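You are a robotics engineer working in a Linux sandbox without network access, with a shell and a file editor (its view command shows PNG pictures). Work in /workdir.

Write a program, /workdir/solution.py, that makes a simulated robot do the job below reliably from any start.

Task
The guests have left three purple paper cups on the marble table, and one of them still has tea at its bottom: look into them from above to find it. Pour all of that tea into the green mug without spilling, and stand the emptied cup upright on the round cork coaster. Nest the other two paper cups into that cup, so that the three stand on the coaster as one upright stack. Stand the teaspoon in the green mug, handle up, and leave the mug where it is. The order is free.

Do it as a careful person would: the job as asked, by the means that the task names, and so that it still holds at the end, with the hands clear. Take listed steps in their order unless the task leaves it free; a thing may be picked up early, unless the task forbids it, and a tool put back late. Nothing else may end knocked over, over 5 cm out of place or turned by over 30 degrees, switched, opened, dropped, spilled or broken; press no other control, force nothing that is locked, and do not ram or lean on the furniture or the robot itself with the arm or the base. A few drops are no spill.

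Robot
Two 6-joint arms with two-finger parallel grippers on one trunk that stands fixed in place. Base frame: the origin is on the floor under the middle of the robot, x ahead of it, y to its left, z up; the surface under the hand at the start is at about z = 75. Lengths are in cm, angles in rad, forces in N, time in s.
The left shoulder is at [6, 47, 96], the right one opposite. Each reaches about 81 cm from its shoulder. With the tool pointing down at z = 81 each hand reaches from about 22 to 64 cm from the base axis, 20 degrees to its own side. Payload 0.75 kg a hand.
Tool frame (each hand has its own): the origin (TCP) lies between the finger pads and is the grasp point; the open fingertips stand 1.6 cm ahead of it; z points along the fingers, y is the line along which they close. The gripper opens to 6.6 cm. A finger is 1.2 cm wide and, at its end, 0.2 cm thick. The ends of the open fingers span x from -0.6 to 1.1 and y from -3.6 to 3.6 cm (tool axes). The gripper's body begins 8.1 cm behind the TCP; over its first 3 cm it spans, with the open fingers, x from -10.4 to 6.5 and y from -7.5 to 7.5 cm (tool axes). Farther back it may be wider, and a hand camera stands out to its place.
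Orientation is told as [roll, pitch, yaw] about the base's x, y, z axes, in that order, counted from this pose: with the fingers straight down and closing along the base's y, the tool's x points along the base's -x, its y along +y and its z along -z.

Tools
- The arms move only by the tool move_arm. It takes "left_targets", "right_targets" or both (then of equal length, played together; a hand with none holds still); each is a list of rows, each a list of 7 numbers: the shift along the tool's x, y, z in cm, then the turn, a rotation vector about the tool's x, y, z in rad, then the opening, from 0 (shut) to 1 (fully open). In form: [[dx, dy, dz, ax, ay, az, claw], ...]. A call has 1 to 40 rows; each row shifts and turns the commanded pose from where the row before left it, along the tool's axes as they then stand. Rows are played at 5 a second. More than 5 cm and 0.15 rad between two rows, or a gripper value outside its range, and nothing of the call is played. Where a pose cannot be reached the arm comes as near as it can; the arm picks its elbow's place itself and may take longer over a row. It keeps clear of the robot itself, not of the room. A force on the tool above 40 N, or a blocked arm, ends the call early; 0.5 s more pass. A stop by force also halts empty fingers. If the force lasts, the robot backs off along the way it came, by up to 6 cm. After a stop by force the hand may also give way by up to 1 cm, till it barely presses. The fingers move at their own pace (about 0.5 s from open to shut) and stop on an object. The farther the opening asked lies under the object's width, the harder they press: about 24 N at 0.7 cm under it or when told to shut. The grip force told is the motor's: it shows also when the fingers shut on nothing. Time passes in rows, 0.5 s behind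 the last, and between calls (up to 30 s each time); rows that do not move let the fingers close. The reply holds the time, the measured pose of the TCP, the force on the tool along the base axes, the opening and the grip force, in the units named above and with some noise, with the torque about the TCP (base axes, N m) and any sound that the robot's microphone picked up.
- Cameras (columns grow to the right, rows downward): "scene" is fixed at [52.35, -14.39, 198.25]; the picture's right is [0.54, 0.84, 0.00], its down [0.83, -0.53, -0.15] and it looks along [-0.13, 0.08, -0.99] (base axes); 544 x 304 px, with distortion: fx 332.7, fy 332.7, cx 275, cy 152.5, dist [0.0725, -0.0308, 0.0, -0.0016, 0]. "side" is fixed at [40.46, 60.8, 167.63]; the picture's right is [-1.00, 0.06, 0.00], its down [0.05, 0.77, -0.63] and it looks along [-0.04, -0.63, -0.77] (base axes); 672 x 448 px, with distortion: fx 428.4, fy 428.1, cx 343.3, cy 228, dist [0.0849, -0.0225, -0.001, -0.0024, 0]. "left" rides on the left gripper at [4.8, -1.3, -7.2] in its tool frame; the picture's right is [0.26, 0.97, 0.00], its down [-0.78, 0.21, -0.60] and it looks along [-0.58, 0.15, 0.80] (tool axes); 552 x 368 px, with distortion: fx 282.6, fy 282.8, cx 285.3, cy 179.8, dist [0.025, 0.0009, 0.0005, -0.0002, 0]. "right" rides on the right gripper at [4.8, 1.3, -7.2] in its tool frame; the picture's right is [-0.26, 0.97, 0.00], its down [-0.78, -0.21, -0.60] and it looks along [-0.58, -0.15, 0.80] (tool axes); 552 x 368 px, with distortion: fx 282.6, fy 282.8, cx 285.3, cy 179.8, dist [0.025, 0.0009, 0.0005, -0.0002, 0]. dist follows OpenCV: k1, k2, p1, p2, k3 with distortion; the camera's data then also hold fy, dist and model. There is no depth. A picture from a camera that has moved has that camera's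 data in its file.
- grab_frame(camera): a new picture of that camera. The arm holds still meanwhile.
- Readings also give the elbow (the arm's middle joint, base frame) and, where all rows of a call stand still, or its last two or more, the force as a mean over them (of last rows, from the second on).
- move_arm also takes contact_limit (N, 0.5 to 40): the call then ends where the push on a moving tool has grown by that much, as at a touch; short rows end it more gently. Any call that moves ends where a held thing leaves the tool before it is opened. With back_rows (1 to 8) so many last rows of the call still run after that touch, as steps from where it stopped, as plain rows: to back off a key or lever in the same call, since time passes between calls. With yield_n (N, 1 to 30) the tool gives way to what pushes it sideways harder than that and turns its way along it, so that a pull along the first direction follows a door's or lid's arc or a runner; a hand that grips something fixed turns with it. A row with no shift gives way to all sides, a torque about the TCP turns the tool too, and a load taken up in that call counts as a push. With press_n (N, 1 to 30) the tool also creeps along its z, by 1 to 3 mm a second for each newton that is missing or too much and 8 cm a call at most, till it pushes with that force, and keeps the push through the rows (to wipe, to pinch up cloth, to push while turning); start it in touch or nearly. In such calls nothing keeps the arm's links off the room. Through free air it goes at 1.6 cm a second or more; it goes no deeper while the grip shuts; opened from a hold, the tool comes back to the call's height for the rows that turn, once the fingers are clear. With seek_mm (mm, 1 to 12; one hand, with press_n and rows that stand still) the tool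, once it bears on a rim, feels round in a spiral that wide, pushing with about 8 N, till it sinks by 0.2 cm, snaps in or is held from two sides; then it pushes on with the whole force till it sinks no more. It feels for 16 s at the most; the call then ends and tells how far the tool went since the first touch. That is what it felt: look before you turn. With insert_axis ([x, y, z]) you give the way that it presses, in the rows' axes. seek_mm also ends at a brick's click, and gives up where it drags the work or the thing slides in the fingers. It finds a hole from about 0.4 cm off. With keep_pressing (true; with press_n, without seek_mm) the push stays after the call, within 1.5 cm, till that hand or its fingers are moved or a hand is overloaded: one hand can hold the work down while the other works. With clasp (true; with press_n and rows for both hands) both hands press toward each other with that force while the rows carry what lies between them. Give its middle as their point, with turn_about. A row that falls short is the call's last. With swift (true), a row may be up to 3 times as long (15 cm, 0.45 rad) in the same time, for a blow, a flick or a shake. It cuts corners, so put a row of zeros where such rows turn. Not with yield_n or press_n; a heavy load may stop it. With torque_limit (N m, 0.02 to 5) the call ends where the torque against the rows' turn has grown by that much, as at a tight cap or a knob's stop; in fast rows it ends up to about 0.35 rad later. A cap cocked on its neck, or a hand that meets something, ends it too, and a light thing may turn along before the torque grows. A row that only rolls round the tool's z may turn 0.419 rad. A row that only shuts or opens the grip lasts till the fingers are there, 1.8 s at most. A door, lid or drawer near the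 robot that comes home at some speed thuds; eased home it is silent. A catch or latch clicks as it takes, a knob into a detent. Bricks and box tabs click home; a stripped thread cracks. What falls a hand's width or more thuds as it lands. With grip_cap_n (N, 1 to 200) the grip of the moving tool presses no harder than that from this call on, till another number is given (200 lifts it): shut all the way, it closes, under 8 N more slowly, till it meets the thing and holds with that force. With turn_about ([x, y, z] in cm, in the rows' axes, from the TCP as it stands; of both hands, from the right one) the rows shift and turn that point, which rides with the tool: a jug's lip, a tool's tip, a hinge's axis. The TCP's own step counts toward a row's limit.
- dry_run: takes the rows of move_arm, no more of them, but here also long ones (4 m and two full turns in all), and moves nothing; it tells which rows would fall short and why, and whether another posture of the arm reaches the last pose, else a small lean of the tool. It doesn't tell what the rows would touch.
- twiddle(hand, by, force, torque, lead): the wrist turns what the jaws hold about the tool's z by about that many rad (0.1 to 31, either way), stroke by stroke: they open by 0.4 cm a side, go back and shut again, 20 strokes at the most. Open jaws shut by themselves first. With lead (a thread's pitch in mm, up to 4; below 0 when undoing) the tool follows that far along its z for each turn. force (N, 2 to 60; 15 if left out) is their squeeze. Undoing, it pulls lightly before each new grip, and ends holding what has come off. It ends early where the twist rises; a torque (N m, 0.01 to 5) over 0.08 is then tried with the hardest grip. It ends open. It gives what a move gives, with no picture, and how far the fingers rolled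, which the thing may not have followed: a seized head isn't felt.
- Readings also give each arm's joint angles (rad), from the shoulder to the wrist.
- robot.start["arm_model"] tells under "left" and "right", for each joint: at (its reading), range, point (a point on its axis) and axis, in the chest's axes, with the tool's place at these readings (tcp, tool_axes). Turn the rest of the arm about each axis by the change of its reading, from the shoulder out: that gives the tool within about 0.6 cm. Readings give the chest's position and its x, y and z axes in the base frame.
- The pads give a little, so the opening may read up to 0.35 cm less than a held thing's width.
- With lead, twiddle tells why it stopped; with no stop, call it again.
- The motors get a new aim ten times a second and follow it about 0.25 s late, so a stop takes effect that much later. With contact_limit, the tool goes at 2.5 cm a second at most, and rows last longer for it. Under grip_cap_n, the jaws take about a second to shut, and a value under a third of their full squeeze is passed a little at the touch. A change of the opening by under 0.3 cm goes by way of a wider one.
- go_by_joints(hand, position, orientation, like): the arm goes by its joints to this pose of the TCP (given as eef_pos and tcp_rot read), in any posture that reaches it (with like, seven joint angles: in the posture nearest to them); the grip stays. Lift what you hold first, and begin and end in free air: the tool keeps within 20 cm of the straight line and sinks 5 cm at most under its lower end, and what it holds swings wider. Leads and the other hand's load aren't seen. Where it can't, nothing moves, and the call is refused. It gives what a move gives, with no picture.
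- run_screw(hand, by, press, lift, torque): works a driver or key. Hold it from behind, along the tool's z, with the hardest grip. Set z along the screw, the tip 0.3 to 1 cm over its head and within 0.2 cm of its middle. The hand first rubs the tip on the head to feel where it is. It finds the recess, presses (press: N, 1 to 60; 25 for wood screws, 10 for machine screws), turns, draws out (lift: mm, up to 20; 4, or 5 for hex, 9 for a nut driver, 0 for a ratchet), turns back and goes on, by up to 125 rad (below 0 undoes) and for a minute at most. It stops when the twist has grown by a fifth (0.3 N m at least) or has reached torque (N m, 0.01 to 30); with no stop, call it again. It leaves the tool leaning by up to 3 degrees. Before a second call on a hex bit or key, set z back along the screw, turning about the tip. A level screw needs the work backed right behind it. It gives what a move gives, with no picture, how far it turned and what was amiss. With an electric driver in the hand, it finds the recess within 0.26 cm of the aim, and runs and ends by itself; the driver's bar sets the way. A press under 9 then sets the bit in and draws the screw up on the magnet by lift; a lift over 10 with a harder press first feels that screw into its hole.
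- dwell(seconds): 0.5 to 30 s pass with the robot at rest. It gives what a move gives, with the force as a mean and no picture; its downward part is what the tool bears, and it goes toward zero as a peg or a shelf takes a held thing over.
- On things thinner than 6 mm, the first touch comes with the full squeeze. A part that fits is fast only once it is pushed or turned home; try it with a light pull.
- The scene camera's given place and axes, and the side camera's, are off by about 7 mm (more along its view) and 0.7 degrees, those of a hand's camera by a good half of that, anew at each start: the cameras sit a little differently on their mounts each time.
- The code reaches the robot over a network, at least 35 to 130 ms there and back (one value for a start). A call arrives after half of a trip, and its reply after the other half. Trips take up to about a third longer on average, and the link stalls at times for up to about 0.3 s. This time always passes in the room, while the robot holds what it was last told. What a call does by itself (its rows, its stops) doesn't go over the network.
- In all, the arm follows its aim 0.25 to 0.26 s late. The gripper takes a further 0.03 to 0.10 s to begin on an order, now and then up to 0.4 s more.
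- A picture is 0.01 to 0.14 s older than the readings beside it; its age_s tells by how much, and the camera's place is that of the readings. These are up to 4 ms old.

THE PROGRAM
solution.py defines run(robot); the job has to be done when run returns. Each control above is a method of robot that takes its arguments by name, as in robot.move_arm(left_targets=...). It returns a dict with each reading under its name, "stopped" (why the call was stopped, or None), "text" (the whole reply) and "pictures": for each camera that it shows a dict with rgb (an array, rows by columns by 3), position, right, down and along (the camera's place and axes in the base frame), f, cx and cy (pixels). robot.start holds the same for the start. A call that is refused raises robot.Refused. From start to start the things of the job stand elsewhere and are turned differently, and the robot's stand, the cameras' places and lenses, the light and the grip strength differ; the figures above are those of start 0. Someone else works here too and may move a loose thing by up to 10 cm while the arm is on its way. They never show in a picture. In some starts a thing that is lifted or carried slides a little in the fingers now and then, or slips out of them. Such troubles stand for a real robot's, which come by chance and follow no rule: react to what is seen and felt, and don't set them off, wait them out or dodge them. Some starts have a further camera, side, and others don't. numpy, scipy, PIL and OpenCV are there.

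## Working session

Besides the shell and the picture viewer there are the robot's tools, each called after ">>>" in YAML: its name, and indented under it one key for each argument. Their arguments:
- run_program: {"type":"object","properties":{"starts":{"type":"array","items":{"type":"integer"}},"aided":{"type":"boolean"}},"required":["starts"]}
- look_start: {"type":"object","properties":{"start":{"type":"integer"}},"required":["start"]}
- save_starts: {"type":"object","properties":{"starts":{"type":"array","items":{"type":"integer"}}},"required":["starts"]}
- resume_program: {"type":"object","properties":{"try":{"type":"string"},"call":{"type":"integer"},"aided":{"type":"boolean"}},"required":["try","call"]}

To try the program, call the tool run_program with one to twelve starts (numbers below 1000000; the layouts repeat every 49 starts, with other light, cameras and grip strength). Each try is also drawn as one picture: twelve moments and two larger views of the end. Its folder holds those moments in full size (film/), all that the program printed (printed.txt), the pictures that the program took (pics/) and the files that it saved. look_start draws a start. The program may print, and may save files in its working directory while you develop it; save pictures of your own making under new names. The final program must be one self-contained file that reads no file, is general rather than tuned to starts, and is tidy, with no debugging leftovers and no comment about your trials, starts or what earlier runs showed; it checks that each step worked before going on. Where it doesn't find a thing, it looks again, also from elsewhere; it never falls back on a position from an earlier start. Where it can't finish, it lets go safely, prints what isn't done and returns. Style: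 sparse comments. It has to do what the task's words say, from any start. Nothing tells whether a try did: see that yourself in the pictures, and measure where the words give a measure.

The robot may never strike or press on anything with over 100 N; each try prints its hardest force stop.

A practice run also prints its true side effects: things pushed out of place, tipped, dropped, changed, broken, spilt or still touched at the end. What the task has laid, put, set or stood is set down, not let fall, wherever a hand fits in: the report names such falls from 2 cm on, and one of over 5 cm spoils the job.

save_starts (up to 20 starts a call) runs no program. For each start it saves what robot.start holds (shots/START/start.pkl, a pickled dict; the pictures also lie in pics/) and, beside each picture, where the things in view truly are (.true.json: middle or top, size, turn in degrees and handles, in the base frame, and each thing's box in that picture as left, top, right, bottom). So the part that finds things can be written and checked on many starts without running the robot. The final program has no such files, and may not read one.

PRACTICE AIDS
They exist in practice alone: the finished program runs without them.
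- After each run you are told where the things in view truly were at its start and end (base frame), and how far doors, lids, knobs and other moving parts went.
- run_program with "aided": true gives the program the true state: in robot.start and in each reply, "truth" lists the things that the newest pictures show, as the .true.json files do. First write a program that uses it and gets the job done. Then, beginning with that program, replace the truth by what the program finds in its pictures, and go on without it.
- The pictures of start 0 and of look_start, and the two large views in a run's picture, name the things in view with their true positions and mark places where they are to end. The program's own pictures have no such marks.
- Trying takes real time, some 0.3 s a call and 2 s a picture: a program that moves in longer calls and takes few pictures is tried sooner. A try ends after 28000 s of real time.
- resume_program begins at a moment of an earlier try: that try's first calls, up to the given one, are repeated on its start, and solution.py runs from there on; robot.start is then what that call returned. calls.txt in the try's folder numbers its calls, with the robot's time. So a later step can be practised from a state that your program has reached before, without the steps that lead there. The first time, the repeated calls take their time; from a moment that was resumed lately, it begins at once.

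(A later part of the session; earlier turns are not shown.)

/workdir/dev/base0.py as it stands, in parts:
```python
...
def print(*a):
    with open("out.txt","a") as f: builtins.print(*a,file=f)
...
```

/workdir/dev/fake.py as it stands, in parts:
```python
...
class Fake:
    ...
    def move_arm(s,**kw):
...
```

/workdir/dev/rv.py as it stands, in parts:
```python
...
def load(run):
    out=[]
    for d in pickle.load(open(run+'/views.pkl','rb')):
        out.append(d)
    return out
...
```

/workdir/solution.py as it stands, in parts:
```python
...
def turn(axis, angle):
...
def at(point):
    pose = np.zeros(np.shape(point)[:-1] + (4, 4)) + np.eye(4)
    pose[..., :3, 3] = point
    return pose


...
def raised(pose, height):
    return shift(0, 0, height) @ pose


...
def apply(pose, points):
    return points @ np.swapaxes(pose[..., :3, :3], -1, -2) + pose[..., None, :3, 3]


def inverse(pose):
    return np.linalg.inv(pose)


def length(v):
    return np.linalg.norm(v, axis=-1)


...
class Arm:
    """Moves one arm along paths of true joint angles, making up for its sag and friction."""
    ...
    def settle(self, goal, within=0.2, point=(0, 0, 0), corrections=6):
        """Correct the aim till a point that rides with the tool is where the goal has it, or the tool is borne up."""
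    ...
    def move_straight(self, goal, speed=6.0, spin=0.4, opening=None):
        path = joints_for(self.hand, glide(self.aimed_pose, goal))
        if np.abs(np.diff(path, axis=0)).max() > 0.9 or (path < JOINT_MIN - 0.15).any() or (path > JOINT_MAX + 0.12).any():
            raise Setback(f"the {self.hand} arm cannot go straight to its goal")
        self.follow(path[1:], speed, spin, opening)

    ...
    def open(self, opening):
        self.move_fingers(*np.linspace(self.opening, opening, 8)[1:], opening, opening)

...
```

View /workdir/v/a.png

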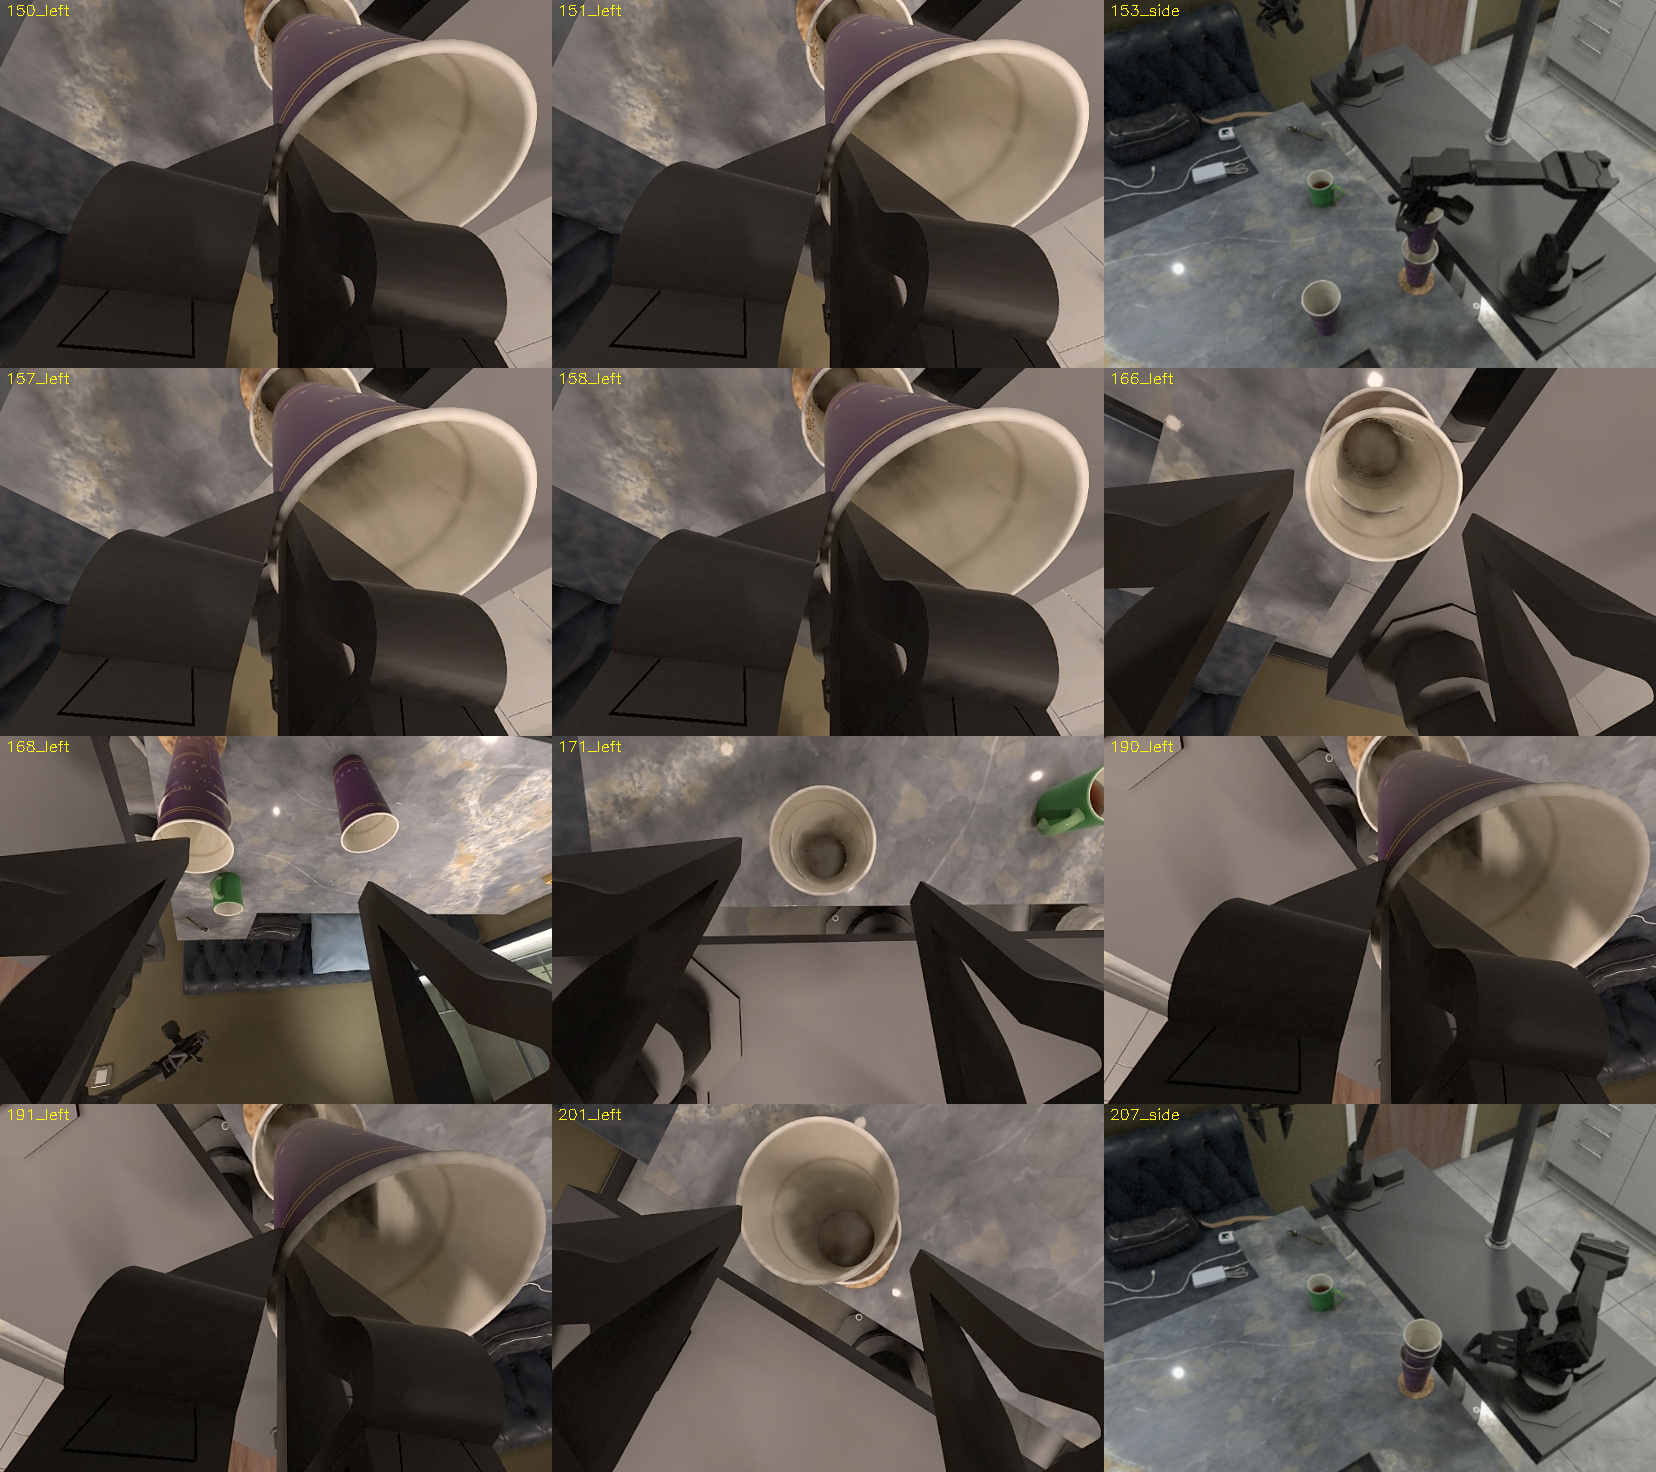

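```bash
cd /workdir && cat > dev/peek.py <<'E'
def run(robot):
    s=robot.start
    for t in s.get('truth',[]):
        if t['name']=='used paper cup': print(t['centre'],t['tilt'],t['foot_top_z'])
    for h in ('left','right'): print(h,s[h+'_eef_pos'],s[h+'_tcp_rot'],s[h+'_opening'],s[h+'_ft_force'])
    for c in ('left','right','side'):
        try: robot.grab_frame(camera=c)
        except Exception: pass
E
cp dev/peek.py solution.py
```

```text
(no output)
```

>>> resume_program:
  try: "017_start165"
  call: 135
  aided: true

```text
start 165: the program ran to its end; ended at 260 s after 3 calls; force stops 0; side effects: cup right is still touched; picture: runs/018_start165/film.png
truly, at the start (base frame, cm): used paper cup middle [32.6, 12.2, 82.7], turned 159.0 degrees; mug middle [36.5, -12.6, 79.7], turned 127.0 degrees; coaster top [29.0, 25.5, 75.6], turned -90.0 degrees; used paper cup middle [56.3, 23.9, 82.7], turned 52.0 degrees; used paper cup middle [37.8, 38.9, 82.7], turned 140.0 degrees; cup far top [56.3, 23.9, 75.9], turned 52.0 degrees; teaspoon middle [29.6, -43.2, 75.7], turned -57.0 degrees; mug green top [37.6, -14.0, 75.7], turned 127.0 degrees; coaster middle [29.0, 25.5, 75.3], turned -90.0 degrees
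truly, at the end (base frame, cm): used paper cup middle [29.2, 24.9, 83.5], turned -169.0 degrees; mug middle [36.5, -12.6, 79.7], turned 127.0 degrees; coaster top [29.0, 25.3, 75.6], turned -89.0 degrees; used paper cup middle [56.3, 23.9, 82.7], turned 52.0 degrees; cup near top [29.0, 25.3, 76.7], turned -169.0 degrees; used paper cup middle [29.4, 25.5, 89.7], turned 127.0 degrees; cup far top [56.3, 23.9, 75.9], turned 52.0 degrees; teaspoon middle [29.6, -43.2, 75.7], turned -57.0 degrees; mug green top [37.6, -14.0, 75.7], turned 127.0 degrees; coaster middle [29.0, 25.3, 75.3], turned -89.0 degrees
[29.2, 24.9, 83.5] 4 [75.4, 91.7]
[56.3, 23.9, 82.7] 0 [75.0, 90.5]
[29.4, 25.5, 89.7] 3 [81.6, 97.8]
left [33.24, 28.01, 95.58] [0.112, 0.028, 2.135] 0.07 [0.4, 5.6, 36.8]
right [28.5, -45.57, 114.41] [-1.375, 0.993, 3.082] 6.59 [-0.2, 0.7, 0.6]
```

>>> resume_program:
  try: "017_start165"
  call: 136
  aided: true

```text
start 165: the program ran to its end; ended at 262 s after 3 calls; force stops 0; side effects: none; picture: runs/019_start165/film.png
truly, at the start (base frame, cm): used paper cup middle [32.6, 12.2, 82.7], turned 159.0 degrees; mug middle [36.5, -12.6, 79.7], turned 127.0 degrees; coaster top [29.0, 25.5, 75.6], turned -90.0 degrees; used paper cup middle [56.3, 23.9, 82.7], turned 52.0 degrees; used paper cup middle [37.8, 38.9, 82.7], turned 140.0 degrees; cup far top [56.3, 23.9, 75.9], turned 52.0 degrees; teaspoon middle [29.6, -43.2, 75.7], turned -57.0 degrees; mug green top [37.6, -14.0, 75.7], turned 127.0 degrees; coaster middle [29.0, 25.5, 75.3], turned -90.0 degrees
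truly, at the end (base frame, cm): used paper cup middle [29.7, 24.3, 83.3], turned -149.0 degrees; mug middle [36.5, -12.6, 79.7], turned 127.0 degrees; coaster top [29.0, 25.3, 75.6], turned -89.0 degrees; used paper cup middle [56.3, 23.9, 82.7], turned 52.0 degrees; cup near top [29.7, 24.3, 76.5], turned -149.0 degrees; used paper cup middle [29.4, 25.2, 89.5], turned 148.0 degrees; cup far top [56.3, 23.9, 75.9], turned 52.0 degrees; teaspoon middle [29.6, -43.2, 75.7], turned -57.0 degrees; mug green top [37.6, -14.0, 75.7], turned 127.0 degrees; coaster middle [29.0, 25.3, 75.3], turned -89.0 degrees
[29.7, 24.3, 83.3] 0 [75.6, 91.1]
[56.3, 23.9, 82.7] 0 [75.0, 90.5]
[29.4, 25.2, 89.5] 2 [81.5, 97.5]
left [32.52, 28.09, 93.27] [0.149, -0.031, 2.128] 3.2 [-4.7, 3.1, 0.8]
right [28.49, -45.59, 114.4] [-1.377, 0.993, 3.081] 6.59 [-1.1, 1.7, 0.3]
```

>>> resume_program:
  try: "017_start165"
  call: 137
  aided: true

```text
start 165: the program ran to its end; ended at 266 s after 3 calls; force stops 0; side effects: none; picture: runs/020_start165/film.png
truly, at the start (base frame, cm): used paper cup middle [32.6, 12.2, 82.7], turned 159.0 degrees; mug middle [36.5, -12.6, 79.7], turned 127.0 degrees; coaster top [29.0, 25.5, 75.6], turned -90.0 degrees; used paper cup middle [56.3, 23.9, 82.7], turned 52.0 degrees; used paper cup middle [37.8, 38.9, 82.7], turned 140.0 degrees; cup far top [56.3, 23.9, 75.9], turned 52.0 degrees; teaspoon middle [29.6, -43.2, 75.7], turned -57.0 degrees; mug green top [37.6, -14.0, 75.7], turned 127.0 degrees; coaster middle [29.0, 25.5, 75.3], turned -90.0 degrees
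truly, at the end (base frame, cm): used paper cup middle [29.7, 24.3, 83.3], turned -149.0 degrees; mug middle [36.5, -12.6, 79.7], turned 127.0 degrees; coaster top [29.0, 25.3, 75.6], turned -89.0 degrees; used paper cup middle [56.3, 23.9, 82.7], turned 52.0 degrees; cup near top [29.7, 24.3, 76.5], turned -149.0 degrees; used paper cup middle [29.4, 25.2, 89.5], turned 148.0 degrees; cup far top [56.3, 23.9, 75.9], turned 52.0 degrees; teaspoon middle [29.6, -43.2, 75.7], turned -57.0 degrees; mug green top [37.6, -14.0, 75.7], turned 127.0 degrees; coaster middle [29.0, 25.3, 75.3], turned -89.0 degrees
[29.7, 24.3, 83.3] 0 [75.6, 91.1]
[56.3, 23.9, 82.7] 0 [75.0, 90.5]
[29.4, 25.2, 89.5] 2 [81.5, 97.5]
left [32.5, 27.98, 99.91] [0.154, -0.04, 2.133] 3.2 [1.8, -1.5, -8.9]
right [28.5, -45.57, 114.41] [-1.377, 0.993, 3.08] 6.59 [-0.1, 0.6, 0.6]
```

>>> resume_program:
  try: "017_start165"
  call: 132
  aided: true

```text
start 165: the program ran to its end; ended at 252 s after 3 calls; force stops 0; side effects: cup right is still touched; picture: runs/021_start165/film.png
truly, at the start (base frame, cm): used paper cup middle [32.6, 12.2, 82.7], turned 159.0 degrees; mug middle [36.5, -12.6, 79.7], turned 127.0 degrees; coaster top [29.0, 25.5, 75.6], turned -90.0 degrees; used paper cup middle [56.3, 23.9, 82.7], turned 52.0 degrees; used paper cup middle [37.8, 38.9, 82.7], turned 140.0 degrees; cup far top [56.3, 23.9, 75.9], turned 52.0 degrees; teaspoon middle [29.6, -43.2, 75.7], turned -57.0 degrees; mug green top [37.6, -14.0, 75.7], turned 127.0 degrees; coaster middle [29.0, 25.5, 75.3], turned -90.0 degrees
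truly, at the end (base frame, cm): used paper cup middle [28.9, 25.5, 83.3], turned -172.0 degrees; mug middle [36.5, -12.6, 79.7], turned 127.0 degrees; coaster top [29.0, 25.5, 75.6], turned -90.0 degrees; used paper cup middle [56.3, 23.9, 82.7], turned 52.0 degrees; cup near top [28.9, 25.5, 76.5], turned -172.0 degrees; used paper cup middle [28.9, 25.5, 99.8], turned 126.0 degrees; cup far top [56.3, 23.9, 75.9], turned 52.0 degrees; teaspoon middle [29.6, -43.2, 75.7], turned -57.0 degrees; mug green top [37.6, -14.0, 75.7], turned 127.0 degrees; coaster middle [29.0, 25.5, 75.3], turned -90.0 degrees
[28.9, 25.5, 83.3] 0 [75.6, 91.1]
[56.3, 23.9, 82.7] 0 [75.0, 90.5]
[28.9, 25.5, 99.8] 0 [92.0, 107.6]
left [32.53, 28.23, 107.12] [0.138, -0.033, 2.135] 0.11 [-0.6, 0.6, 3.1]
right [28.51, -45.58, 114.41] [-1.375, 0.995, 3.082] 6.59 [-1.3, 0.9, 0.1]
```

>>> resume_program:
  try: "017_start165"
  call: 133
  aided: true

```text
start 165: the program ran to its end; ended at 254 s after 3 calls; force stops 0; side effects: cup right is still touched; picture: runs/022_start165/film.png
truly, at the start (base frame, cm): used paper cup middle [32.6, 12.2, 82.7], turned 159.0 degrees; mug middle [36.5, -12.6, 79.7], turned 127.0 degrees; coaster top [29.0, 25.5, 75.6], turned -90.0 degrees; used paper cup middle [56.3, 23.9, 82.7], turned 52.0 degrees; used paper cup middle [37.8, 38.9, 82.7], turned 140.0 degrees; cup far top [56.3, 23.9, 75.9], turned 52.0 degrees; teaspoon middle [29.6, -43.2, 75.7], turned -57.0 degrees; mug green top [37.6, -14.0, 75.7], turned 127.0 degrees; coaster middle [29.0, 25.5, 75.3], turned -90.0 degrees
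truly, at the end (base frame, cm): used paper cup middle [28.9, 25.5, 83.3], turned -172.0 degrees; mug middle [36.5, -12.6, 79.7], turned 127.0 degrees; coaster top [29.0, 25.5, 75.6], turned -90.0 degrees; used paper cup middle [56.3, 23.9, 82.7], turned 52.0 degrees; cup near top [28.9, 25.5, 76.5], turned -172.0 degrees; used paper cup middle [28.8, 25.4, 94.2], turned 126.0 degrees; cup far top [56.3, 23.9, 75.9], turned 52.0 degrees; teaspoon middle [29.6, -43.2, 75.7], turned -57.0 degrees; mug green top [37.6, -14.0, 75.7], turned 127.0 degrees; coaster middle [29.0, 25.5, 75.3], turned -90.0 degrees
[28.9, 25.5, 83.3] 0 [75.6, 91.1]
[56.3, 23.9, 82.7] 0 [75.0, 90.5]
[28.8, 25.4, 94.3] 0 [86.5, 102.0]
left [32.47, 28.17, 101.61] [0.14, -0.031, 2.129] 0.11 [-0.2, -0.4, 5.3]
right [28.49, -45.56, 114.42] [-1.375, 0.993, 3.082] 6.59 [-0.3, 0.9, 0.7]
```

>>> resume_program:
  try: "017_start165"
  call: 134
  aided: true

```text
start 165: the program ran to its end; ended at 257 s after 3 calls; force stops 0; side effects: cup right is still touched; picture: runs/023_start165/film.png
truly, at the start (base frame, cm): used paper cup middle [32.6, 12.2, 82.7], turned 159.0 degrees; mug middle [36.5, -12.6, 79.7], turned 127.0 degrees; coaster top [29.0, 25.5, 75.6], turned -90.0 degrees; used paper cup middle [56.3, 23.9, 82.7], turned 52.0 degrees; used paper cup middle [37.8, 38.9, 82.7], turned 140.0 degrees; cup far top [56.3, 23.9, 75.9], turned 52.0 degrees; teaspoon middle [29.6, -43.2, 75.7], turned -57.0 degrees; mug green top [37.6, -14.0, 75.7], turned 127.0 degrees; coaster middle [29.0, 25.5, 75.3], turned -90.0 degrees
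truly, at the end (base frame, cm): used paper cup middle [28.9, 24.9, 83.5], turned -170.0 degrees; mug middle [36.5, -12.6, 79.7], turned 127.0 degrees; coaster top [29.0, 25.3, 75.6], turned -89.0 degrees; used paper cup middle [56.3, 23.9, 82.7], turned 52.0 degrees; cup near top [29.0, 25.3, 76.7], turned -170.0 degrees; used paper cup middle [28.9, 25.5, 89.7], turned 126.0 degrees; cup far top [56.3, 23.9, 75.9], turned 52.0 degrees; teaspoon middle [29.6, -43.2, 75.7], turned -57.0 degrees; mug green top [37.6, -14.0, 75.7], turned 127.0 degrees; coaster middle [29.0, 25.3, 75.3], turned -89.0 degrees
[28.9, 24.9, 83.5] 4 [75.4, 91.6]
[56.3, 23.9, 82.7] 0 [75.0, 90.5]
[28.8, 25.5, 89.7] 1 [81.9, 97.6]
left [32.58, 28.11, 97.06] [0.136, -0.024, 2.128] 0.14 [2.7, 0.4, 14.6]
right [28.49, -45.56, 114.42] [-1.375, 0.993, 3.082] 6.59 [-0.2, 0.8, 0.7]
```

```bash
cd /workdir && cat > dev/peek2.py <<'E'
import numpy as np
from scipy.spatial.transform import Rotation as Ro
def run(robot):
    s=robot.start
    def show(s,tag):
        c=[t for t in s.get('truth',[]) if t['name']=='used paper cup' and t['centre'][0]<45]
        print(tag,[(t['centre'],t['tilt'],t['yaw']) for t in c],s['left_eef_pos'][2],s['left_ft_force'],s['stopped'])
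    R=Ro.from_euler('xyz',s['left_tcp_rot']).as_matrix()@np.diag([-1,1,-1])
    def go(d,n=2):
        v=R.T@np.array(d)/n
        return robot.move_arm(left_targets=[[*v,0,0,0,0]]*n)
    for i in range(14):
        show(go([0,0,-0.4]),i)
    for i in range(5):
        show(go([0,0,1.0]),'up')
E
cp dev/peek2.py solution.py
```

```text
(no output)
```

>>> resume_program:
  try: "017_start165"
  call: 133
  aided: true

```text
start 165: the program ran to its end; ended at 273 s after 19 calls; force stops 0; side effects: cup right is still touched; picture: runs/024_start165/film.png
truly, at the start (base frame, cm): used paper cup middle [32.6, 12.2, 82.7], turned 159.0 degrees; mug middle [36.5, -12.6, 79.7], turned 127.0 degrees; coaster top [29.0, 25.5, 75.6], turned -90.0 degrees; used paper cup middle [56.3, 23.9, 82.7], turned 52.0 degrees; used paper cup middle [37.8, 38.9, 82.7], turned 140.0 degrees; cup far top [56.3, 23.9, 75.9], turned 52.0 degrees; teaspoon middle [29.6, -43.2, 75.7], turned -57.0 degrees; mug green top [37.6, -14.0, 75.7], turned 127.0 degrees; coaster middle [29.0, 25.5, 75.3], turned -90.0 degrees
truly, at the end (base frame, cm): used paper cup middle [28.7, 25.4, 83.3], turned -173.0 degrees; mug middle [36.5, -12.6, 79.7], turned 127.0 degrees; coaster top [29.0, 25.5, 75.6], turned -90.0 degrees; used paper cup middle [56.3, 23.9, 82.7], turned 52.0 degrees; cup near top [28.7, 25.4, 76.5], turned -173.0 degrees; used paper cup middle [28.6, 25.5, 92.2], turned 126.0 degrees; cup far top [56.3, 23.9, 75.9], turned 52.0 degrees; teaspoon middle [29.6, -43.2, 75.7], turned -57.0 degrees; mug green top [37.6, -14.0, 75.7], turned 127.0 degrees; coaster middle [29.0, 25.5, 75.3], turned -90.0 degrees
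0 [([28.9, 25.5, 83.3], 0, -172.0), ([28.8, 25.4, 93.9], 0, 126.0)] 101.26 [0.9, 0.9, 5.9] None
1 [([28.9, 25.5, 83.3], 0, -172.0), ([28.9, 25.3, 93.5], 0, 126.0)] 100.82 [-0.3, 0.9, 5.8] None
2 [([28.9, 25.5, 83.3], 0, -172.0), ([28.9, 25.4, 93.1], 0, 126.0)] 100.44 [0.1, 0.1, 6.2] None
3 [([28.9, 25.5, 83.3], 0, -172.0), ([28.9, 25.3, 92.7], 0, 126.0)] 100.09 [0.2, -1.1, 5.5] None
4 [([28.9, 25.5, 83.3], 0, -172.0), ([28.9, 25.4, 92.3], 0, 126.0)] 99.59 [0.1, 0.4, 5.8] None
5 [([28.9, 25.5, 83.3], 0, -172.0), ([29.0, 25.3, 91.8], 0, 126.0)] 99.15 [-0.5, 0.5, 6.0] None
6 [([28.9, 25.5, 83.3], 0, -172.0), ([29.0, 25.3, 91.5], 0, 126.0)] 98.85 [-0.7, -0.8, 7.6] None
7 [([28.9, 25.5, 83.3], 0, -172.0), ([29.0, 25.3, 91.1], 0, 126.0)] 98.5 [0.8, -1.0, 7.0] None
8 [([28.9, 25.5, 83.3], 0, -172.0), ([28.9, 25.3, 90.6], 0, 126.0)] 97.99 [0.4, 0.0, 6.0] None
9 [([28.8, 25.2, 83.4], 2, -173.0), ([29.0, 25.3, 90.2], 0, 126.0)] 97.59 [0.3, 0.1, 6.5] None
10 [([28.8, 25.3, 83.3], 0, -173.0), ([28.9, 25.3, 89.8], 0, 126.0)] 97.18 [0.6, -0.2, 6.9] None
11 [([28.8, 25.3, 83.3], 0, -173.0), ([28.9, 25.3, 89.4], 0, 126.0)] 96.76 [0.4, -0.1, 6.2] None
12 [([28.8, 25.3, 83.3], 0, -173.0), ([28.9, 25.3, 89.1], 0, 126.0)] 96.43 [0.1, 0.0, 6.4] None
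13 [([28.8, 25.3, 83.3], 0, -173.0), ([29.0, 25.3, 88.7], 0, 126.0)] 96.09 [0.5, 0.8, 6.4] None
up [([28.8, 25.3, 83.3], 0, -173.0), ([28.6, 25.5, 88.8], 1, 126.0)] 96.18 [-6.7, 3.2, -5.6] None
up [([28.7, 25.4, 83.3], 0, -173.0), ([28.5, 25.6, 89.6], 1, 126.0)] 96.88 [-3.0, 0.4, -7.0] None
up [([28.7, 25.4, 83.3], 0, -173.0), ([28.5, 25.6, 90.3], 2, 126.0)] 97.57 [1.3, -1.8, -8.4] None
up [([28.7, 25.4, 83.3], 0, -173.0), ([28.5, 25.5, 91.1], 2, 126.0)] 98.37 [1.8, -1.8, -8.8] None
up [([28.7, 25.4, 83.3], 0, -173.0), ([28.6, 25.5, 92.1], 2, 126.0)] 99.4 [1.6, -0.9, -7.9] None
```

```bash
cd /workdir && python3 - <<'E'
s=open('dev/peek2.py').read()
s=s[:s.index("    for i in range(14)")]+'''    for i in range(6):
        show(go([0,0,0.8]),'up')
    for i in range(10):
        show(go([0,0,-0.8]),i)
'''
open('solution.py','w').write(s)
E
```

```text
(no output)
```

>>> resume_program:
  try: "017_start165"
  call: 134
  aided: true

```text
start 165: the program ran to its end; ended at 273 s after 16 calls; force stops 0; side effects: cup right is still touched; picture: runs/025_start165/film.png
truly, at the start (base frame, cm): used paper cup middle [32.6, 12.2, 82.7], turned 159.0 degrees; mug middle [36.5, -12.6, 79.7], turned 127.0 degrees; coaster top [29.0, 25.5, 75.6], turned -90.0 degrees; used paper cup middle [56.3, 23.9, 82.7], turned 52.0 degrees; used paper cup middle [37.8, 38.9, 82.7], turned 140.0 degrees; cup far top [56.3, 23.9, 75.9], turned 52.0 degrees; teaspoon middle [29.6, -43.2, 75.7], turned -57.0 degrees; mug green top [37.6, -14.0, 75.7], turned 127.0 degrees; coaster middle [29.0, 25.5, 75.3], turned -90.0 degrees
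truly, at the end (base frame, cm): used paper cup middle [29.2, 24.0, 83.4], turned -167.0 degrees; mug middle [36.5, -12.6, 79.7], turned 127.0 degrees; coaster top [29.0, 25.3, 75.6], turned -89.0 degrees; used paper cup middle [56.3, 23.9, 82.7], turned 52.0 degrees; cup near top [29.1, 24.0, 76.5], turned -167.0 degrees; used paper cup middle [29.2, 25.0, 89.5], turned 129.0 degrees; cup far top [56.3, 23.9, 75.9], turned 52.0 degrees; teaspoon middle [29.6, -43.2, 75.7], turned -57.0 degrees; mug green top [37.6, -14.0, 75.7], turned 127.0 degrees; coaster middle [29.0, 25.3, 75.3], turned -89.0 degrees
up [([28.6, 25.1, 83.5], 4, -170.0), ([28.6, 25.6, 89.8], 2, 126.0)] 97.08 [-8.4, 6.1, -3.0] None
up [([28.5, 25.1, 84.1], 4, -170.0), ([28.6, 25.6, 90.3], 2, 126.0)] 97.61 [-7.0, 5.2, -5.5] None
up [([28.5, 25.1, 84.7], 4, -170.0), ([28.5, 25.6, 91.0], 2, 126.0)] 98.26 [-5.4, 3.4, -6.7] None
up [([28.3, 25.2, 85.2], 4, -170.0), ([28.5, 25.7, 91.4], 3, 126.0)] 98.72 [-1.6, 1.8, -6.9] None
up [([28.5, 25.1, 86.0], 4, -170.0), ([28.6, 25.6, 92.2], 3, 126.0)] 99.47 [-2.4, 1.7, -7.2] None
up [([28.5, 25.1, 86.8], 5, -171.0), ([28.6, 25.5, 93.0], 3, 125.0)] 100.3 [-1.3, -0.7, -7.2] None
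0 [([28.7, 24.9, 86.5], 4, -170.0), ([28.8, 25.4, 92.7], 2, 126.0)] 100.07 [8.2, -3.9, 4.4] None
1 [([28.6, 25.0, 85.6], 4, -170.0), ([28.7, 25.5, 91.9], 2, 126.0)] 99.2 [8.6, -3.7, 3.1] None
2 [([28.7, 25.0, 85.1], 4, -170.0), ([28.8, 25.5, 91.3], 2, 126.0)] 98.64 [6.0, -2.7, 3.6] None
3 [([28.7, 25.0, 84.5], 4, -170.0), ([28.8, 25.5, 90.7], 2, 126.0)] 98.01 [3.3, -2.0, 4.8] None
4 [([28.7, 25.0, 83.8], 4, -170.0), ([28.7, 25.6, 90.0], 1, 126.0)] 97.39 [1.4, -0.8, 5.3] None
5 [([28.8, 25.0, 83.5], 4, -170.0), ([28.8, 25.6, 89.7], 2, 126.0)] 97.04 [3.9, 0.4, 16.1] None
6 [([28.9, 25.0, 83.5], 4, -170.0), ([29.1, 25.5, 89.8], 2, 126.0)] 96.84 [9.3, -0.8, 26.6] None
7 [([29.1, 24.0, 83.3], 0, -167.0), ([29.1, 25.0, 89.5], 3, 129.0)] 96.01 [4.2, 0.5, 24.2] None
8 [([29.2, 24.0, 83.3], 0, -167.0), ([29.1, 25.0, 89.5], 3, 129.0)] 95.69 [3.4, 0.6, 30.0] None
9 [([29.2, 24.0, 83.4], 0, -167.0), ([29.2, 25.0, 89.5], 3, 129.0)] 95.19 [3.2, 1.5, 33.8] None
```

>>> resume_program:
  try: "017_start165"
  call: 135
  aided: true

```text
start 165: the program ran to its end; ended at 275 s after 16 calls; force stops 2, the hardest at 40 N; side effects: cup right is still touched; picture: runs/026_start165/film.png
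truly, at the start (base frame, cm): used paper cup middle [32.6, 12.2, 82.7], turned 159.0 degrees; mug middle [36.5, -12.6, 79.7], turned 127.0 degrees; coaster top [29.0, 25.5, 75.6], turned -90.0 degrees; used paper cup middle [56.3, 23.9, 82.7], turned 52.0 degrees; used paper cup middle [37.8, 38.9, 82.7], turned 140.0 degrees; cup far top [56.3, 23.9, 75.9], turned 52.0 degrees; teaspoon middle [29.6, -43.2, 75.7], turned -57.0 degrees; mug green top [37.6, -14.0, 75.7], turned 127.0 degrees; coaster middle [29.0, 25.5, 75.3], turned -90.0 degrees
truly, at the end (base frame, cm): used paper cup middle [29.0, 24.8, 83.6], turned -171.0 degrees; mug middle [36.5, -12.6, 79.7], turned 127.0 degrees; coaster top [29.0, 25.3, 75.6], turned -89.0 degrees; used paper cup middle [56.3, 23.9, 82.7], turned 52.0 degrees; cup near top [28.4, 25.3, 76.8], turned -171.0 degrees; used paper cup middle [29.6, 25.2, 89.8], turned 125.0 degrees; cup far top [56.3, 23.9, 75.9], turned 52.0 degrees; teaspoon middle [29.6, -43.2, 75.7], turned -57.0 degrees; mug green top [37.6, -14.0, 75.7], turned 127.0 degrees; coaster middle [29.0, 25.3, 75.3], turned -89.0 degrees
up [([29.2, 24.9, 83.5], 3, -169.0), ([29.3, 25.5, 89.7], 2, 128.0)] 95.54 [-7.6, 9.9, 20.2] None
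up [([29.1, 24.9, 83.5], 3, -168.0), ([29.2, 25.6, 89.7], 2, 128.0)] 95.52 [-5.6, 7.5, 9.2] None
up [([28.4, 24.9, 83.5], 4, -168.0), ([28.6, 25.6, 89.7], 3, 128.0)] 95.47 [-8.9, 7.5, -2.2] None
up [([28.4, 24.9, 84.1], 4, -168.0), ([28.7, 25.5, 90.3], 4, 128.0)] 96.07 [-9.9, 6.8, -4.0] None
up [([28.4, 24.8, 84.8], 5, -168.0), ([28.7, 25.4, 91.1], 4, 128.0)] 96.76 [-7.8, 4.6, -6.1] None
up [([28.4, 24.9, 85.4], 5, -168.0), ([28.7, 25.5, 91.7], 4, 128.0)] 97.34 [-3.1, 1.6, -7.3] None
0 [([28.5, 24.8, 85.0], 5, -168.0), ([28.8, 25.4, 91.2], 4, 128.0)] 96.94 [5.4, -2.1, 4.4] None
1 [([28.5, 24.8, 84.4], 4, -168.0), ([28.8, 25.4, 90.6], 4, 128.0)] 96.37 [3.6, 0.5, 4.5] None
2 [([28.6, 24.8, 83.8], 4, -167.0), ([28.8, 25.4, 90.0], 3, 128.0)] 95.78 [0.8, 1.0, 6.2] None
3 [([28.6, 24.8, 83.5], 4, -168.0), ([28.9, 25.5, 89.7], 4, 128.0)] 95.42 [7.1, -1.8, 23.1] None
4 [([28.6, 24.8, 83.6], 5, -168.0), ([29.0, 25.4, 89.8], 4, 128.0)] 95.31 [9.7, -2.0, 30.6] None
5 [([28.7, 24.8, 83.6], 5, -168.0), ([29.2, 25.4, 89.8], 5, 127.0)] 95.08 [11.2, 0.1, 36.9] None
6 [([28.8, 24.8, 83.6], 5, -169.0), ([29.2, 25.4, 89.8], 5, 127.0)] 94.87 [-3.2, 1.1, -2.2] stopped in row 2 (left hand): the force on the tool passed its limit at 40 N (the readings are from after the stop); the commanded pose is now the measured one
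7 [([28.8, 24.8, 83.6], 6, -169.0), ([29.3, 25.4, 89.8], 5, 127.0)] 94.85 [6.1, -2.4, 19.2] None
8 [([28.9, 24.8, 83.6], 6, -170.0), ([29.4, 25.4, 89.8], 6, 126.0)] 94.78 [6.7, -0.7, 27.4] None
9 [([29.0, 24.8, 83.6], 7, -171.0), ([29.6, 25.2, 89.8], 7, 125.0)] 94.65 [-2.1, 0.4, 2.1] stopped in row 2 (left hand): the force on the tool passed its limit at 40 N (the readings are from after the stop); the commanded pose is now the measured one
```

```bash
cd /workdir && cat > dev/exp_head.py <<'E'

class _Zero:
    def joint_offsets(s,h,q): return np.zeros_like(q)
def _setup(robot):
    R=dict(robot.start); arm=Arm(robot,R,_Zero(),'left'); arm.asked_opening=0.0
    def cups():
        c=sorted([t for t in R['truth'] if t['name']=='used paper cup' and t['centre'][0]<45],key=lambda t:t['centre'][2])
        return [np.r_[t['centre'],t['tilt'],t['yaw']] for t in c]
    return R,arm,cups
def P(*a):
    with open('out.txt','a') as f: print(*a,file=f)
def F(v,n=1): return '['+' '.join('%.*f'%(n,x) for x in np.ravel(v))+']'
def _goto(arm,cups,height,off=(0,0),yaw=0.0,speed=4,fix=3):
    lo,up=cups(); c=up[:3]
    goal=at(lo[:3]+[*off,height]-c)@at(c)@turn(Z,yaw)@at(-c)@arm.pose
    arm.move_straight(goal,speed); arm.settle(goal,0.12,apply(inverse(arm.pose),cups()[1][None,:3])[0],fix)
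E
cat > dev/exp1.py <<'E'
def run(robot):
    R,arm,cups=_setup(robot)
    base=arm.pose; c=cups()[1][:3]
    for cyc in range(14):
        lo,up=cups()
        top=at(c)@turn(Z,0.021*cyc)@at(-c)@base
        pt=apply(inverse(base),c[None])[0]
        for k in range(3):
            arm.move_straight(raised(top,1),4); arm.move_straight(top,4); arm.settle(top,0.12,pt,3)
            lo,up=cups(); d=np.r_[(lo-up)[:2],0]
            if length(d)<0.11: break
            top=at(d)@top; base=at(d)@base; c=c+d
        if lo[2]>83.8: P('LOCKED'); return
        line=[]; old=lo
        for h in np.arange(2.5,8.1,0.5):
            arm.move_straight(raised(top,-h),4); lo,up=cups()
            if np.abs(lo-old).max()>0.05: line.append('%.1f off%s d%s F%.0f'%(up[2]-83.3,F((up-old)[:2]),F(lo-old),arm.upward_push))
            old=lo
        P(cyc,'relyaw',up[4]-lo[4],'; '.join(line))
        arm.move_straight(top,4); lo,up=cups(); P('   back',F(lo-old))
E
cat src/[1-5]*.py dev/exp_head.py dev/exp1.py > solution.py
```

```text
(no output)
```

>>> resume_program:
  try: "017_start165"
  call: 133
  aided: true

```text
start 165: the program ran to its end; ended at 636 s after 278 calls; force stops 0; side effects: cup right is still touched; picture: runs/027_start165/film.png
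truly, at the start (base frame, cm): used paper cup middle [32.6, 12.2, 82.7], turned 159.0 degrees; mug middle [36.5, -12.6, 79.7], turned 127.0 degrees; coaster top [29.0, 25.5, 75.6], turned -90.0 degrees; used paper cup middle [56.3, 23.9, 82.7], turned 52.0 degrees; used paper cup middle [37.8, 38.9, 82.7], turned 140.0 degrees; cup far top [56.3, 23.9, 75.9], turned 52.0 degrees; teaspoon middle [29.6, -43.2, 75.7], turned -57.0 degrees; mug green top [37.6, -14.0, 75.7], turned 127.0 degrees; coaster middle [29.0, 25.5, 75.3], turned -90.0 degrees
truly, at the end (base frame, cm): used paper cup middle [28.4, 25.7, 83.3], turned -157.0 degrees; mug middle [36.5, -12.6, 79.7], turned 127.0 degrees; coaster top [29.0, 25.5, 75.6], turned -90.0 degrees; used paper cup middle [56.3, 23.9, 82.7], turned 52.0 degrees; cup near top [28.4, 25.7, 76.5], turned -157.0 degrees; used paper cup middle [28.5, 25.7, 93.9], turned 142.0 degrees; cup far top [56.3, 23.9, 75.9], turned 52.0 degrees; teaspoon middle [29.6, -43.2, 75.7], turned -57.0 degrees; mug green top [37.6, -14.0, 75.7], turned 127.0 degrees; coaster middle [29.0, 25.5, 75.3], turned -90.0 degrees
```

```bash
cd /workdir && cat runs/027_start165/out.txt
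```

```text
0 relyaw 288.0 7.3 off[0.0 0.0] d[0.4 -0.2 0.0 0.0 13.0] F6; 6.8 off[-0.5 0.3] d[-0.1 0.0 0.0 0.0 0.0] F6; 6.4 off[-0.3 0.2] d[0.1 0.0 0.0 0.0 0.0] F6; 5.9 off[-0.4 0.3] d[-0.1 0.0 0.1 1.0 0.0] F6; 5.3 off[-0.3 0.3] d[0.0 0.0 0.0 -1.0 -1.0] F6; 4.5 off[-0.3 0.3] d[-0.1 0.1 0.0 1.0 0.0] F6; 3.8 off[-0.2 0.2] d[0.0 0.0 -0.1 -1.0 -1.0] F6; 3.4 off[-0.2 0.2] d[0.0 0.1 0.0 0.0 0.0] F7; 2.9 off[-0.1 0.1] d[-0.1 0.0 0.0 0.0 0.0] F6
   back [-0.1 0.1 0.0 0.0 0.0]
1 relyaw 288.0 5.9 off[0.3 -0.2] d[0.0 0.0 0.1 0.0 0.0] F6; 5.3 off[0.3 -0.2] d[0.0 0.0 -0.1 0.0 0.0] F6; 4.8 off[0.3 -0.2] d[0.1 -0.1 0.0 0.0 0.0] F6; 4.0 off[0.2 0.0] d[0.1 0.0 0.0 0.0 0.0] F6
   back [0.0 0.0 0.0 0.0 0.0]
2 relyaw 289.0 3.1 off[-0.2 0.0] d[-0.1 0.0 0.0 0.0 0.0] F7
   back [-0.1 0.1 0.0 0.0 1.0]
3 relyaw 289.0 4.7 off[0.1 -0.3] d[0.0 -0.1 0.0 0.0 0.0] F7; 3.8 off[0.1 -0.2] d[0.1 -0.1 0.0 0.0 1.0] F6
   back [0.0 0.0 0.0 0.0 0.0]
4 relyaw 290.0 3.1 off[0.0 -0.2] d[0.0 -0.1 0.0 0.0 0.0] F6
   back [-0.1 0.0 0.0 0.0 1.0]
5 relyaw 290.0 
   back [0.0 0.0 0.0 0.0 0.0]
6 relyaw 291.0 
   back [-0.1 0.1 0.0 0.0 1.0]
7 relyaw 292.0 
   back [0.0 0.1 0.0 0.0 0.0]
8 relyaw 292.0 3.3 off[0.1 -0.1] d[0.0 -0.1 0.0 0.0 1.0] F7
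   back [0.0 0.0 0.0 0.0 0.0]
9 relyaw 293.0 
   back [-0.2 0.1 0.0 0.0 0.0]
10 relyaw 294.0 
   back [-0.1 0.0 0.0 0.0 0.0]
11 relyaw 295.0 
   back [0.0 0.0 0.0 0.0 -1.0]
12 relyaw 298.0 
   back [0.0 0.1 0.0 0.0 0.0]
13 relyaw 299.0 3.4 off[0.0 0.2] d[0.0 0.1 0.0 0.0 0.0] F6
   back [-0.1 0.0 0.0 0.0 0.0]
```

```bash
cd /workdir && cat > dev/t_kick.py <<'E'
import pickle,glob,sys,numpy as np
F=lambda v,n=1:'['+' '.join('%.*f'%(n,x) for x in np.ravel(v))+']'
for run in sorted(sum([glob.glob('runs/%s*'%x) for x in sys.argv[1:]],[])):
    try: L=pickle.load(open(run+'/log.pkl','rb'))
    except Exception: continue
    prev=None; out=[]
    for i,(name,kw,r) in enumerate(L):
        if name!='move_arm': continue
        c=sorted([np.r_[t['centre'],t['tilt'],t['yaw']] for t in r.get('truth',[]) if t['name']=='used paper cup' and 'tilt' in t],key=lambda c:c[2])
        if not c: continue
        up=c[-1]; col=[x for x in c[:-1] if np.hypot(*(x-up)[:2])<1.8]
        if not col: prev=None; continue
        lo=col[-1]; h=up[2]-lo[2]
        if prev is not None and prev[0]>9 and 4.5<h<7.5 and prev[3]==len(col):
            d=lo-prev[1]; d[4]=(d[4]+180)%360-180
            out.append('n%d h%.1f off %.1f moved %.1f tilt %d yaw %d'%(len(col),h,np.hypot(*(up-prev[1])[:2]),np.hypot(*d[:2]),d[3],d[4]))
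        prev=(h,lo,up,len(col))
    print(run[5:],' | '.join(out))
E
python3 dev/t_kick.py 009 010 011 012 014 015 016
```

```text
009_start10 n1 h6.1 off 0.2 moved 0.0 tilt 0 yaw 0 | n2 h6.8 off 0.1 moved 0.0 tilt 0 yaw 0
009_start2 n1 h5.9 off 0.1 moved 0.2 tilt 0 yaw -1 | n2 h6.2 off 0.1 moved 0.0 tilt 0 yaw 0
009_start3 n1 h6.1 off 0.2 moved 0.2 tilt 0 yaw -2 | n2 h6.0 off 0.4 moved 0.1 tilt 1 yaw 0
009_start4 n1 h6.0 off 0.2 moved 0.3 tilt 1 yaw 3 | n2 h6.0 off 0.2 moved 0.0 tilt 0 yaw 0
009_start7 n1 h6.7 off 0.2 moved 0.0 tilt 0 yaw 0 | n2 h6.2 off 0.2 moved 0.0 tilt 0 yaw 0
009_start8 n1 h6.4 off 0.2 moved 0.1 tilt 0 yaw -1 | n2 h5.9 off 0.2 moved 0.0 tilt 0 yaw 0
010_start11 n1 h6.1 off 0.1 moved 0.4 tilt 0 yaw 2 | n2 h6.0 off 0.1 moved 0.0 tilt 0 yaw 0
010_start12 n1 h6.1 off 0.1 moved 0.1 tilt 1 yaw -1 | n2 h5.6 off 0.2 moved 0.0 tilt 0 yaw 0
010_start13 n1 h6.2 off 0.2 moved 0.0 tilt 0 yaw 0 | n2 h6.6 off 0.1 moved 0.0 tilt 0 yaw 0
010_start14 n1 h6.0 off 0.2 moved 0.0 tilt 0 yaw 0 | n2 h6.0 off 0.2 moved 0.0 tilt 0 yaw 0
010_start15 n1 h6.0 off 0.0 moved 0.1 tilt 0 yaw 6 | n2 h5.9 off 0.1 moved 0.0 tilt 0 yaw 0
010_start16 n1 h6.2 off 0.3 moved 0.1 tilt 0 yaw 0 | n2 h6.0 off 0.1 moved 0.0 tilt 0 yaw 0
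010_start17 n1 h5.9 off 0.1 moved 0.2 tilt 0 yaw 24 | n2 h5.9 off 0.2 moved 0.0 tilt 0 yaw 0
010_start18 n1 h5.9 off 0.2 moved 0.1 tilt 1 yaw -4 | n2 h5.9 off 0.2 moved 0.0 tilt 0 yaw 0
010_start19 n1 h6.2 off 0.2 moved 0.4 tilt 0 yaw 3 | n2 h5.7 off 0.1 moved 0.0 tilt 0 yaw 0
010_start5 n1 h6.4 off 0.3 moved 0.0 tilt 0 yaw 1 | n2 h6.0 off 0.2 moved 0.0 tilt 0 yaw 0
010_start56 n1 h6.2 off 0.0 moved 0.1 tilt 0 yaw 2 | n2 h5.9 off 0.2 moved 0.0 tilt 0 yaw 0
010_start57 n1 h6.3 off 0.1 moved 0.2 tilt 0 yaw 0 | n2 h6.4 off 0.4 moved 0.1 tilt 0 yaw 0
012_start16 n1 h6.2 off 0.2 moved 0.4 tilt 0 yaw -2 | n2 h5.9 off 0.2 moved 0.0 tilt 0 yaw 0
012_start17 n1 h6.3 off 0.1 moved 0.0 tilt 0 yaw 0 | n2 h5.8 off 0.4 moved 0.2 tilt 1 yaw 0
012_start18 
012_start19 n1 h6.0 off 0.4 moved 0.9 tilt 2 yaw -9 | n2 h5.9 off 0.2 moved 0.0 tilt 0 yaw 0
012_start49 n1 h6.2 off 0.3 moved 0.2 tilt 0 yaw -6 | n2 h5.3 off 0.4 moved 0.4 tilt 0 yaw 0
012_start50 n1 h6.1 off 0.2 moved 0.2 tilt 0 yaw 9 | n2 h5.9 off 0.3 moved 0.0 tilt 0 yaw 0
012_start51 n1 h6.2 off 0.2 moved 0.1 tilt 0 yaw 2 | n2 h5.7 off 0.3 moved 0.1 tilt 0 yaw 0
012_start52 n1 h6.0 off 0.3 moved 0.2 tilt 0 yaw 2 | n2 h6.3 off 0.2 moved 0.0 tilt 0 yaw 0
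012_start53 n1 h6.1 off 0.1 moved 0.1 tilt 0 yaw 0 | n2 h5.9 off 0.1 moved 0.0 tilt 0 yaw 0
012_start55 n1 h6.0 off 0.2 moved 0.0 tilt 0 yaw 0 | n2 h6.0 off 0.0 moved 0.0 tilt 0 yaw 0
012_start58 n1 h6.1 off 0.3 moved 0.1 tilt 0 yaw 0 | n2 h5.5 off 0.1 moved 0.0 tilt 0 yaw 0
012_start60 n1 h6.1 off 0.3 moved 0.1 tilt 0 yaw 0 | n2 h6.1 off 0.2 moved 0.0 tilt 0 yaw 0
014_start18 n1 h6.0 off 0.1 moved 0.4 tilt 1 yaw -1 | n2 h5.9 off 0.0 moved 0.0 tilt 0 yaw 0
015_start105 n1 h6.4 off 0.3 moved 0.0 tilt 0 yaw 0 | n2 h5.9 off 0.1 moved 0.0 tilt 0 yaw 0
015_start106 n1 h6.2 off 0.3 moved 0.5 tilt 0 yaw -1 | n2 h6.1 off 0.2 moved 0.0 tilt 0 yaw 0
015_start54 n1 h5.9 off 0.2 moved 0.3 tilt 0 yaw 6 | n2 h6.1 off 0.3 moved 0.0 tilt 0 yaw 0
015_start59 n1 h6.2 off 0.1 moved 0.4 tilt 0 yaw -20 | n2 h6.3 off 0.1 moved 0.0 tilt 0 yaw 0
015_start61 n1 h6.0 off 0.2 moved 0.0 tilt 0 yaw 0 | n2 h5.8 off 0.3 moved 0.1 tilt 0 yaw 0
015_start62 n1 h6.0 off 0.1 moved 0.0 tilt 0 yaw 0 | n2 h6.2 off 0.3 moved 0.0 tilt 0 yaw 0
015_start63 n1 h6.1 off 0.1 moved 0.1 tilt 0 yaw 0 | n2 h5.9 off 0.1 moved 0.0 tilt 0 yaw 0
015_start64 n1 h6.2 off 0.1 moved 0.0 tilt 0 yaw 0 | n2 h6.0 off 0.3 moved 0.0 tilt 0 yaw 0
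015_start65 n1 h6.0 off 0.1 moved 0.0 tilt 0 yaw 0 | n2 h6.0 off 0.3 moved 0.0 tilt 0 yaw 0
015_start66 n1 h5.9 off 0.1 moved 0.2 tilt 0 yaw 1 | n2 h5.9 off 0.2 moved 0.1 tilt 0 yaw -2
015_start67 n1 h6.3 off 0.1 moved 0.0 tilt 0 yaw 0 | n2 h6.0 off 0.2 moved 0.0 tilt 0 yaw 0
015_start68 n1 h6.1 off 0.2 moved 0.0 tilt 0 yaw 0 | n2 h6.0 off 0.2 moved 0.0 tilt 0 yaw 0
016_start100 n1 h6.1 off 0.3 moved 0.1 tilt 0 yaw 1 | n2 h5.9 off 0.0 moved 0.0 tilt 0 yaw 0
016_start101 n1 h6.1 off 0.2 moved 0.0 tilt 0 yaw 0 | n2 h6.1 off 0.3 moved 0.0 tilt 0 yaw 0
016_start102 n1 h6.2 off 0.1 moved 0.4 tilt 0 yaw 5 | n2 h5.7 off 0.1 moved 0.0 tilt 0 yaw 0
016_start104 n1 h5.9 off 0.1 moved 0.4 tilt 1 yaw -1 | n2 h6.0 off 0.1 moved 0.0 tilt 0 yaw 0
016_start107 n1 h6.1 off 0.1 moved 0.0 tilt 0 yaw 0 | n2 h5.7 off 0.1 moved 0.0 tilt 0 yaw 0
016_start109 n1 h6.0 off 0.3 moved 0.0 tilt 0 yaw 0 | n2 h5.8 off 0.1 moved 0.0 tilt 0 yaw 0
016_start111 n1 h5.9 off 0.1 moved 0.3 tilt 1 yaw 0 | n2 h6.3 off 0.3 moved 0.0 tilt 0 yaw 0
016_start113 n1 h6.2 off 0.1 moved 0.0 tilt 0 yaw 0 | n2 h6.1 off 0.2 moved 0.0 tilt 0 yaw 0
016_start115 n1 h6.2 off 0.0 moved 0.3 tilt 0 yaw -15 | n2 h6.2 off 0.4 moved 0.1 tilt 1 yaw 0
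016_start62 n1 h5.9 off 0.2 moved 0.0 tilt 0 yaw 0 | n2 h6.5 off 0.3 moved 0.0 tilt 0 yaw 0
016_start98 n1 h6.1 off 0.2 moved 0.0 tilt 0 yaw 0 | n2 h5.7 off 0.2 moved 0.0 tilt 0 yaw 0
016_start99 n1 h6.2 off 0.2 moved 0.0 tilt 0 yaw 0 | n2 h6.0 off 0.4 moved 0.0 tilt 0 yaw 0
```

```bash
cd /workdir && python3 - <<'E'
import cv2,numpy as np
R='runs/017_start165/pics/'
N=['109_left','084_right','086_right','101_right']
ims=[]
for n in N:
    im=cv2.imread(R+n+'.png')
    if n=='109_left': im=im[20:204,150:426]
    im=cv2.resize(im,(828,552),interpolation=cv2.INTER_CUBIC); im=(255*(im/255.)**0.7).astype(np.uint8); cv2.putText(im,n,(5,15),0,0.5,(0,255,255),1); ims.append(im)
cv2.imwrite('v/a.png',np.vstack([np.hstack(ims[i:i+2]) for i in range(0,4,2)]))
E
```

```text
(no output)
```

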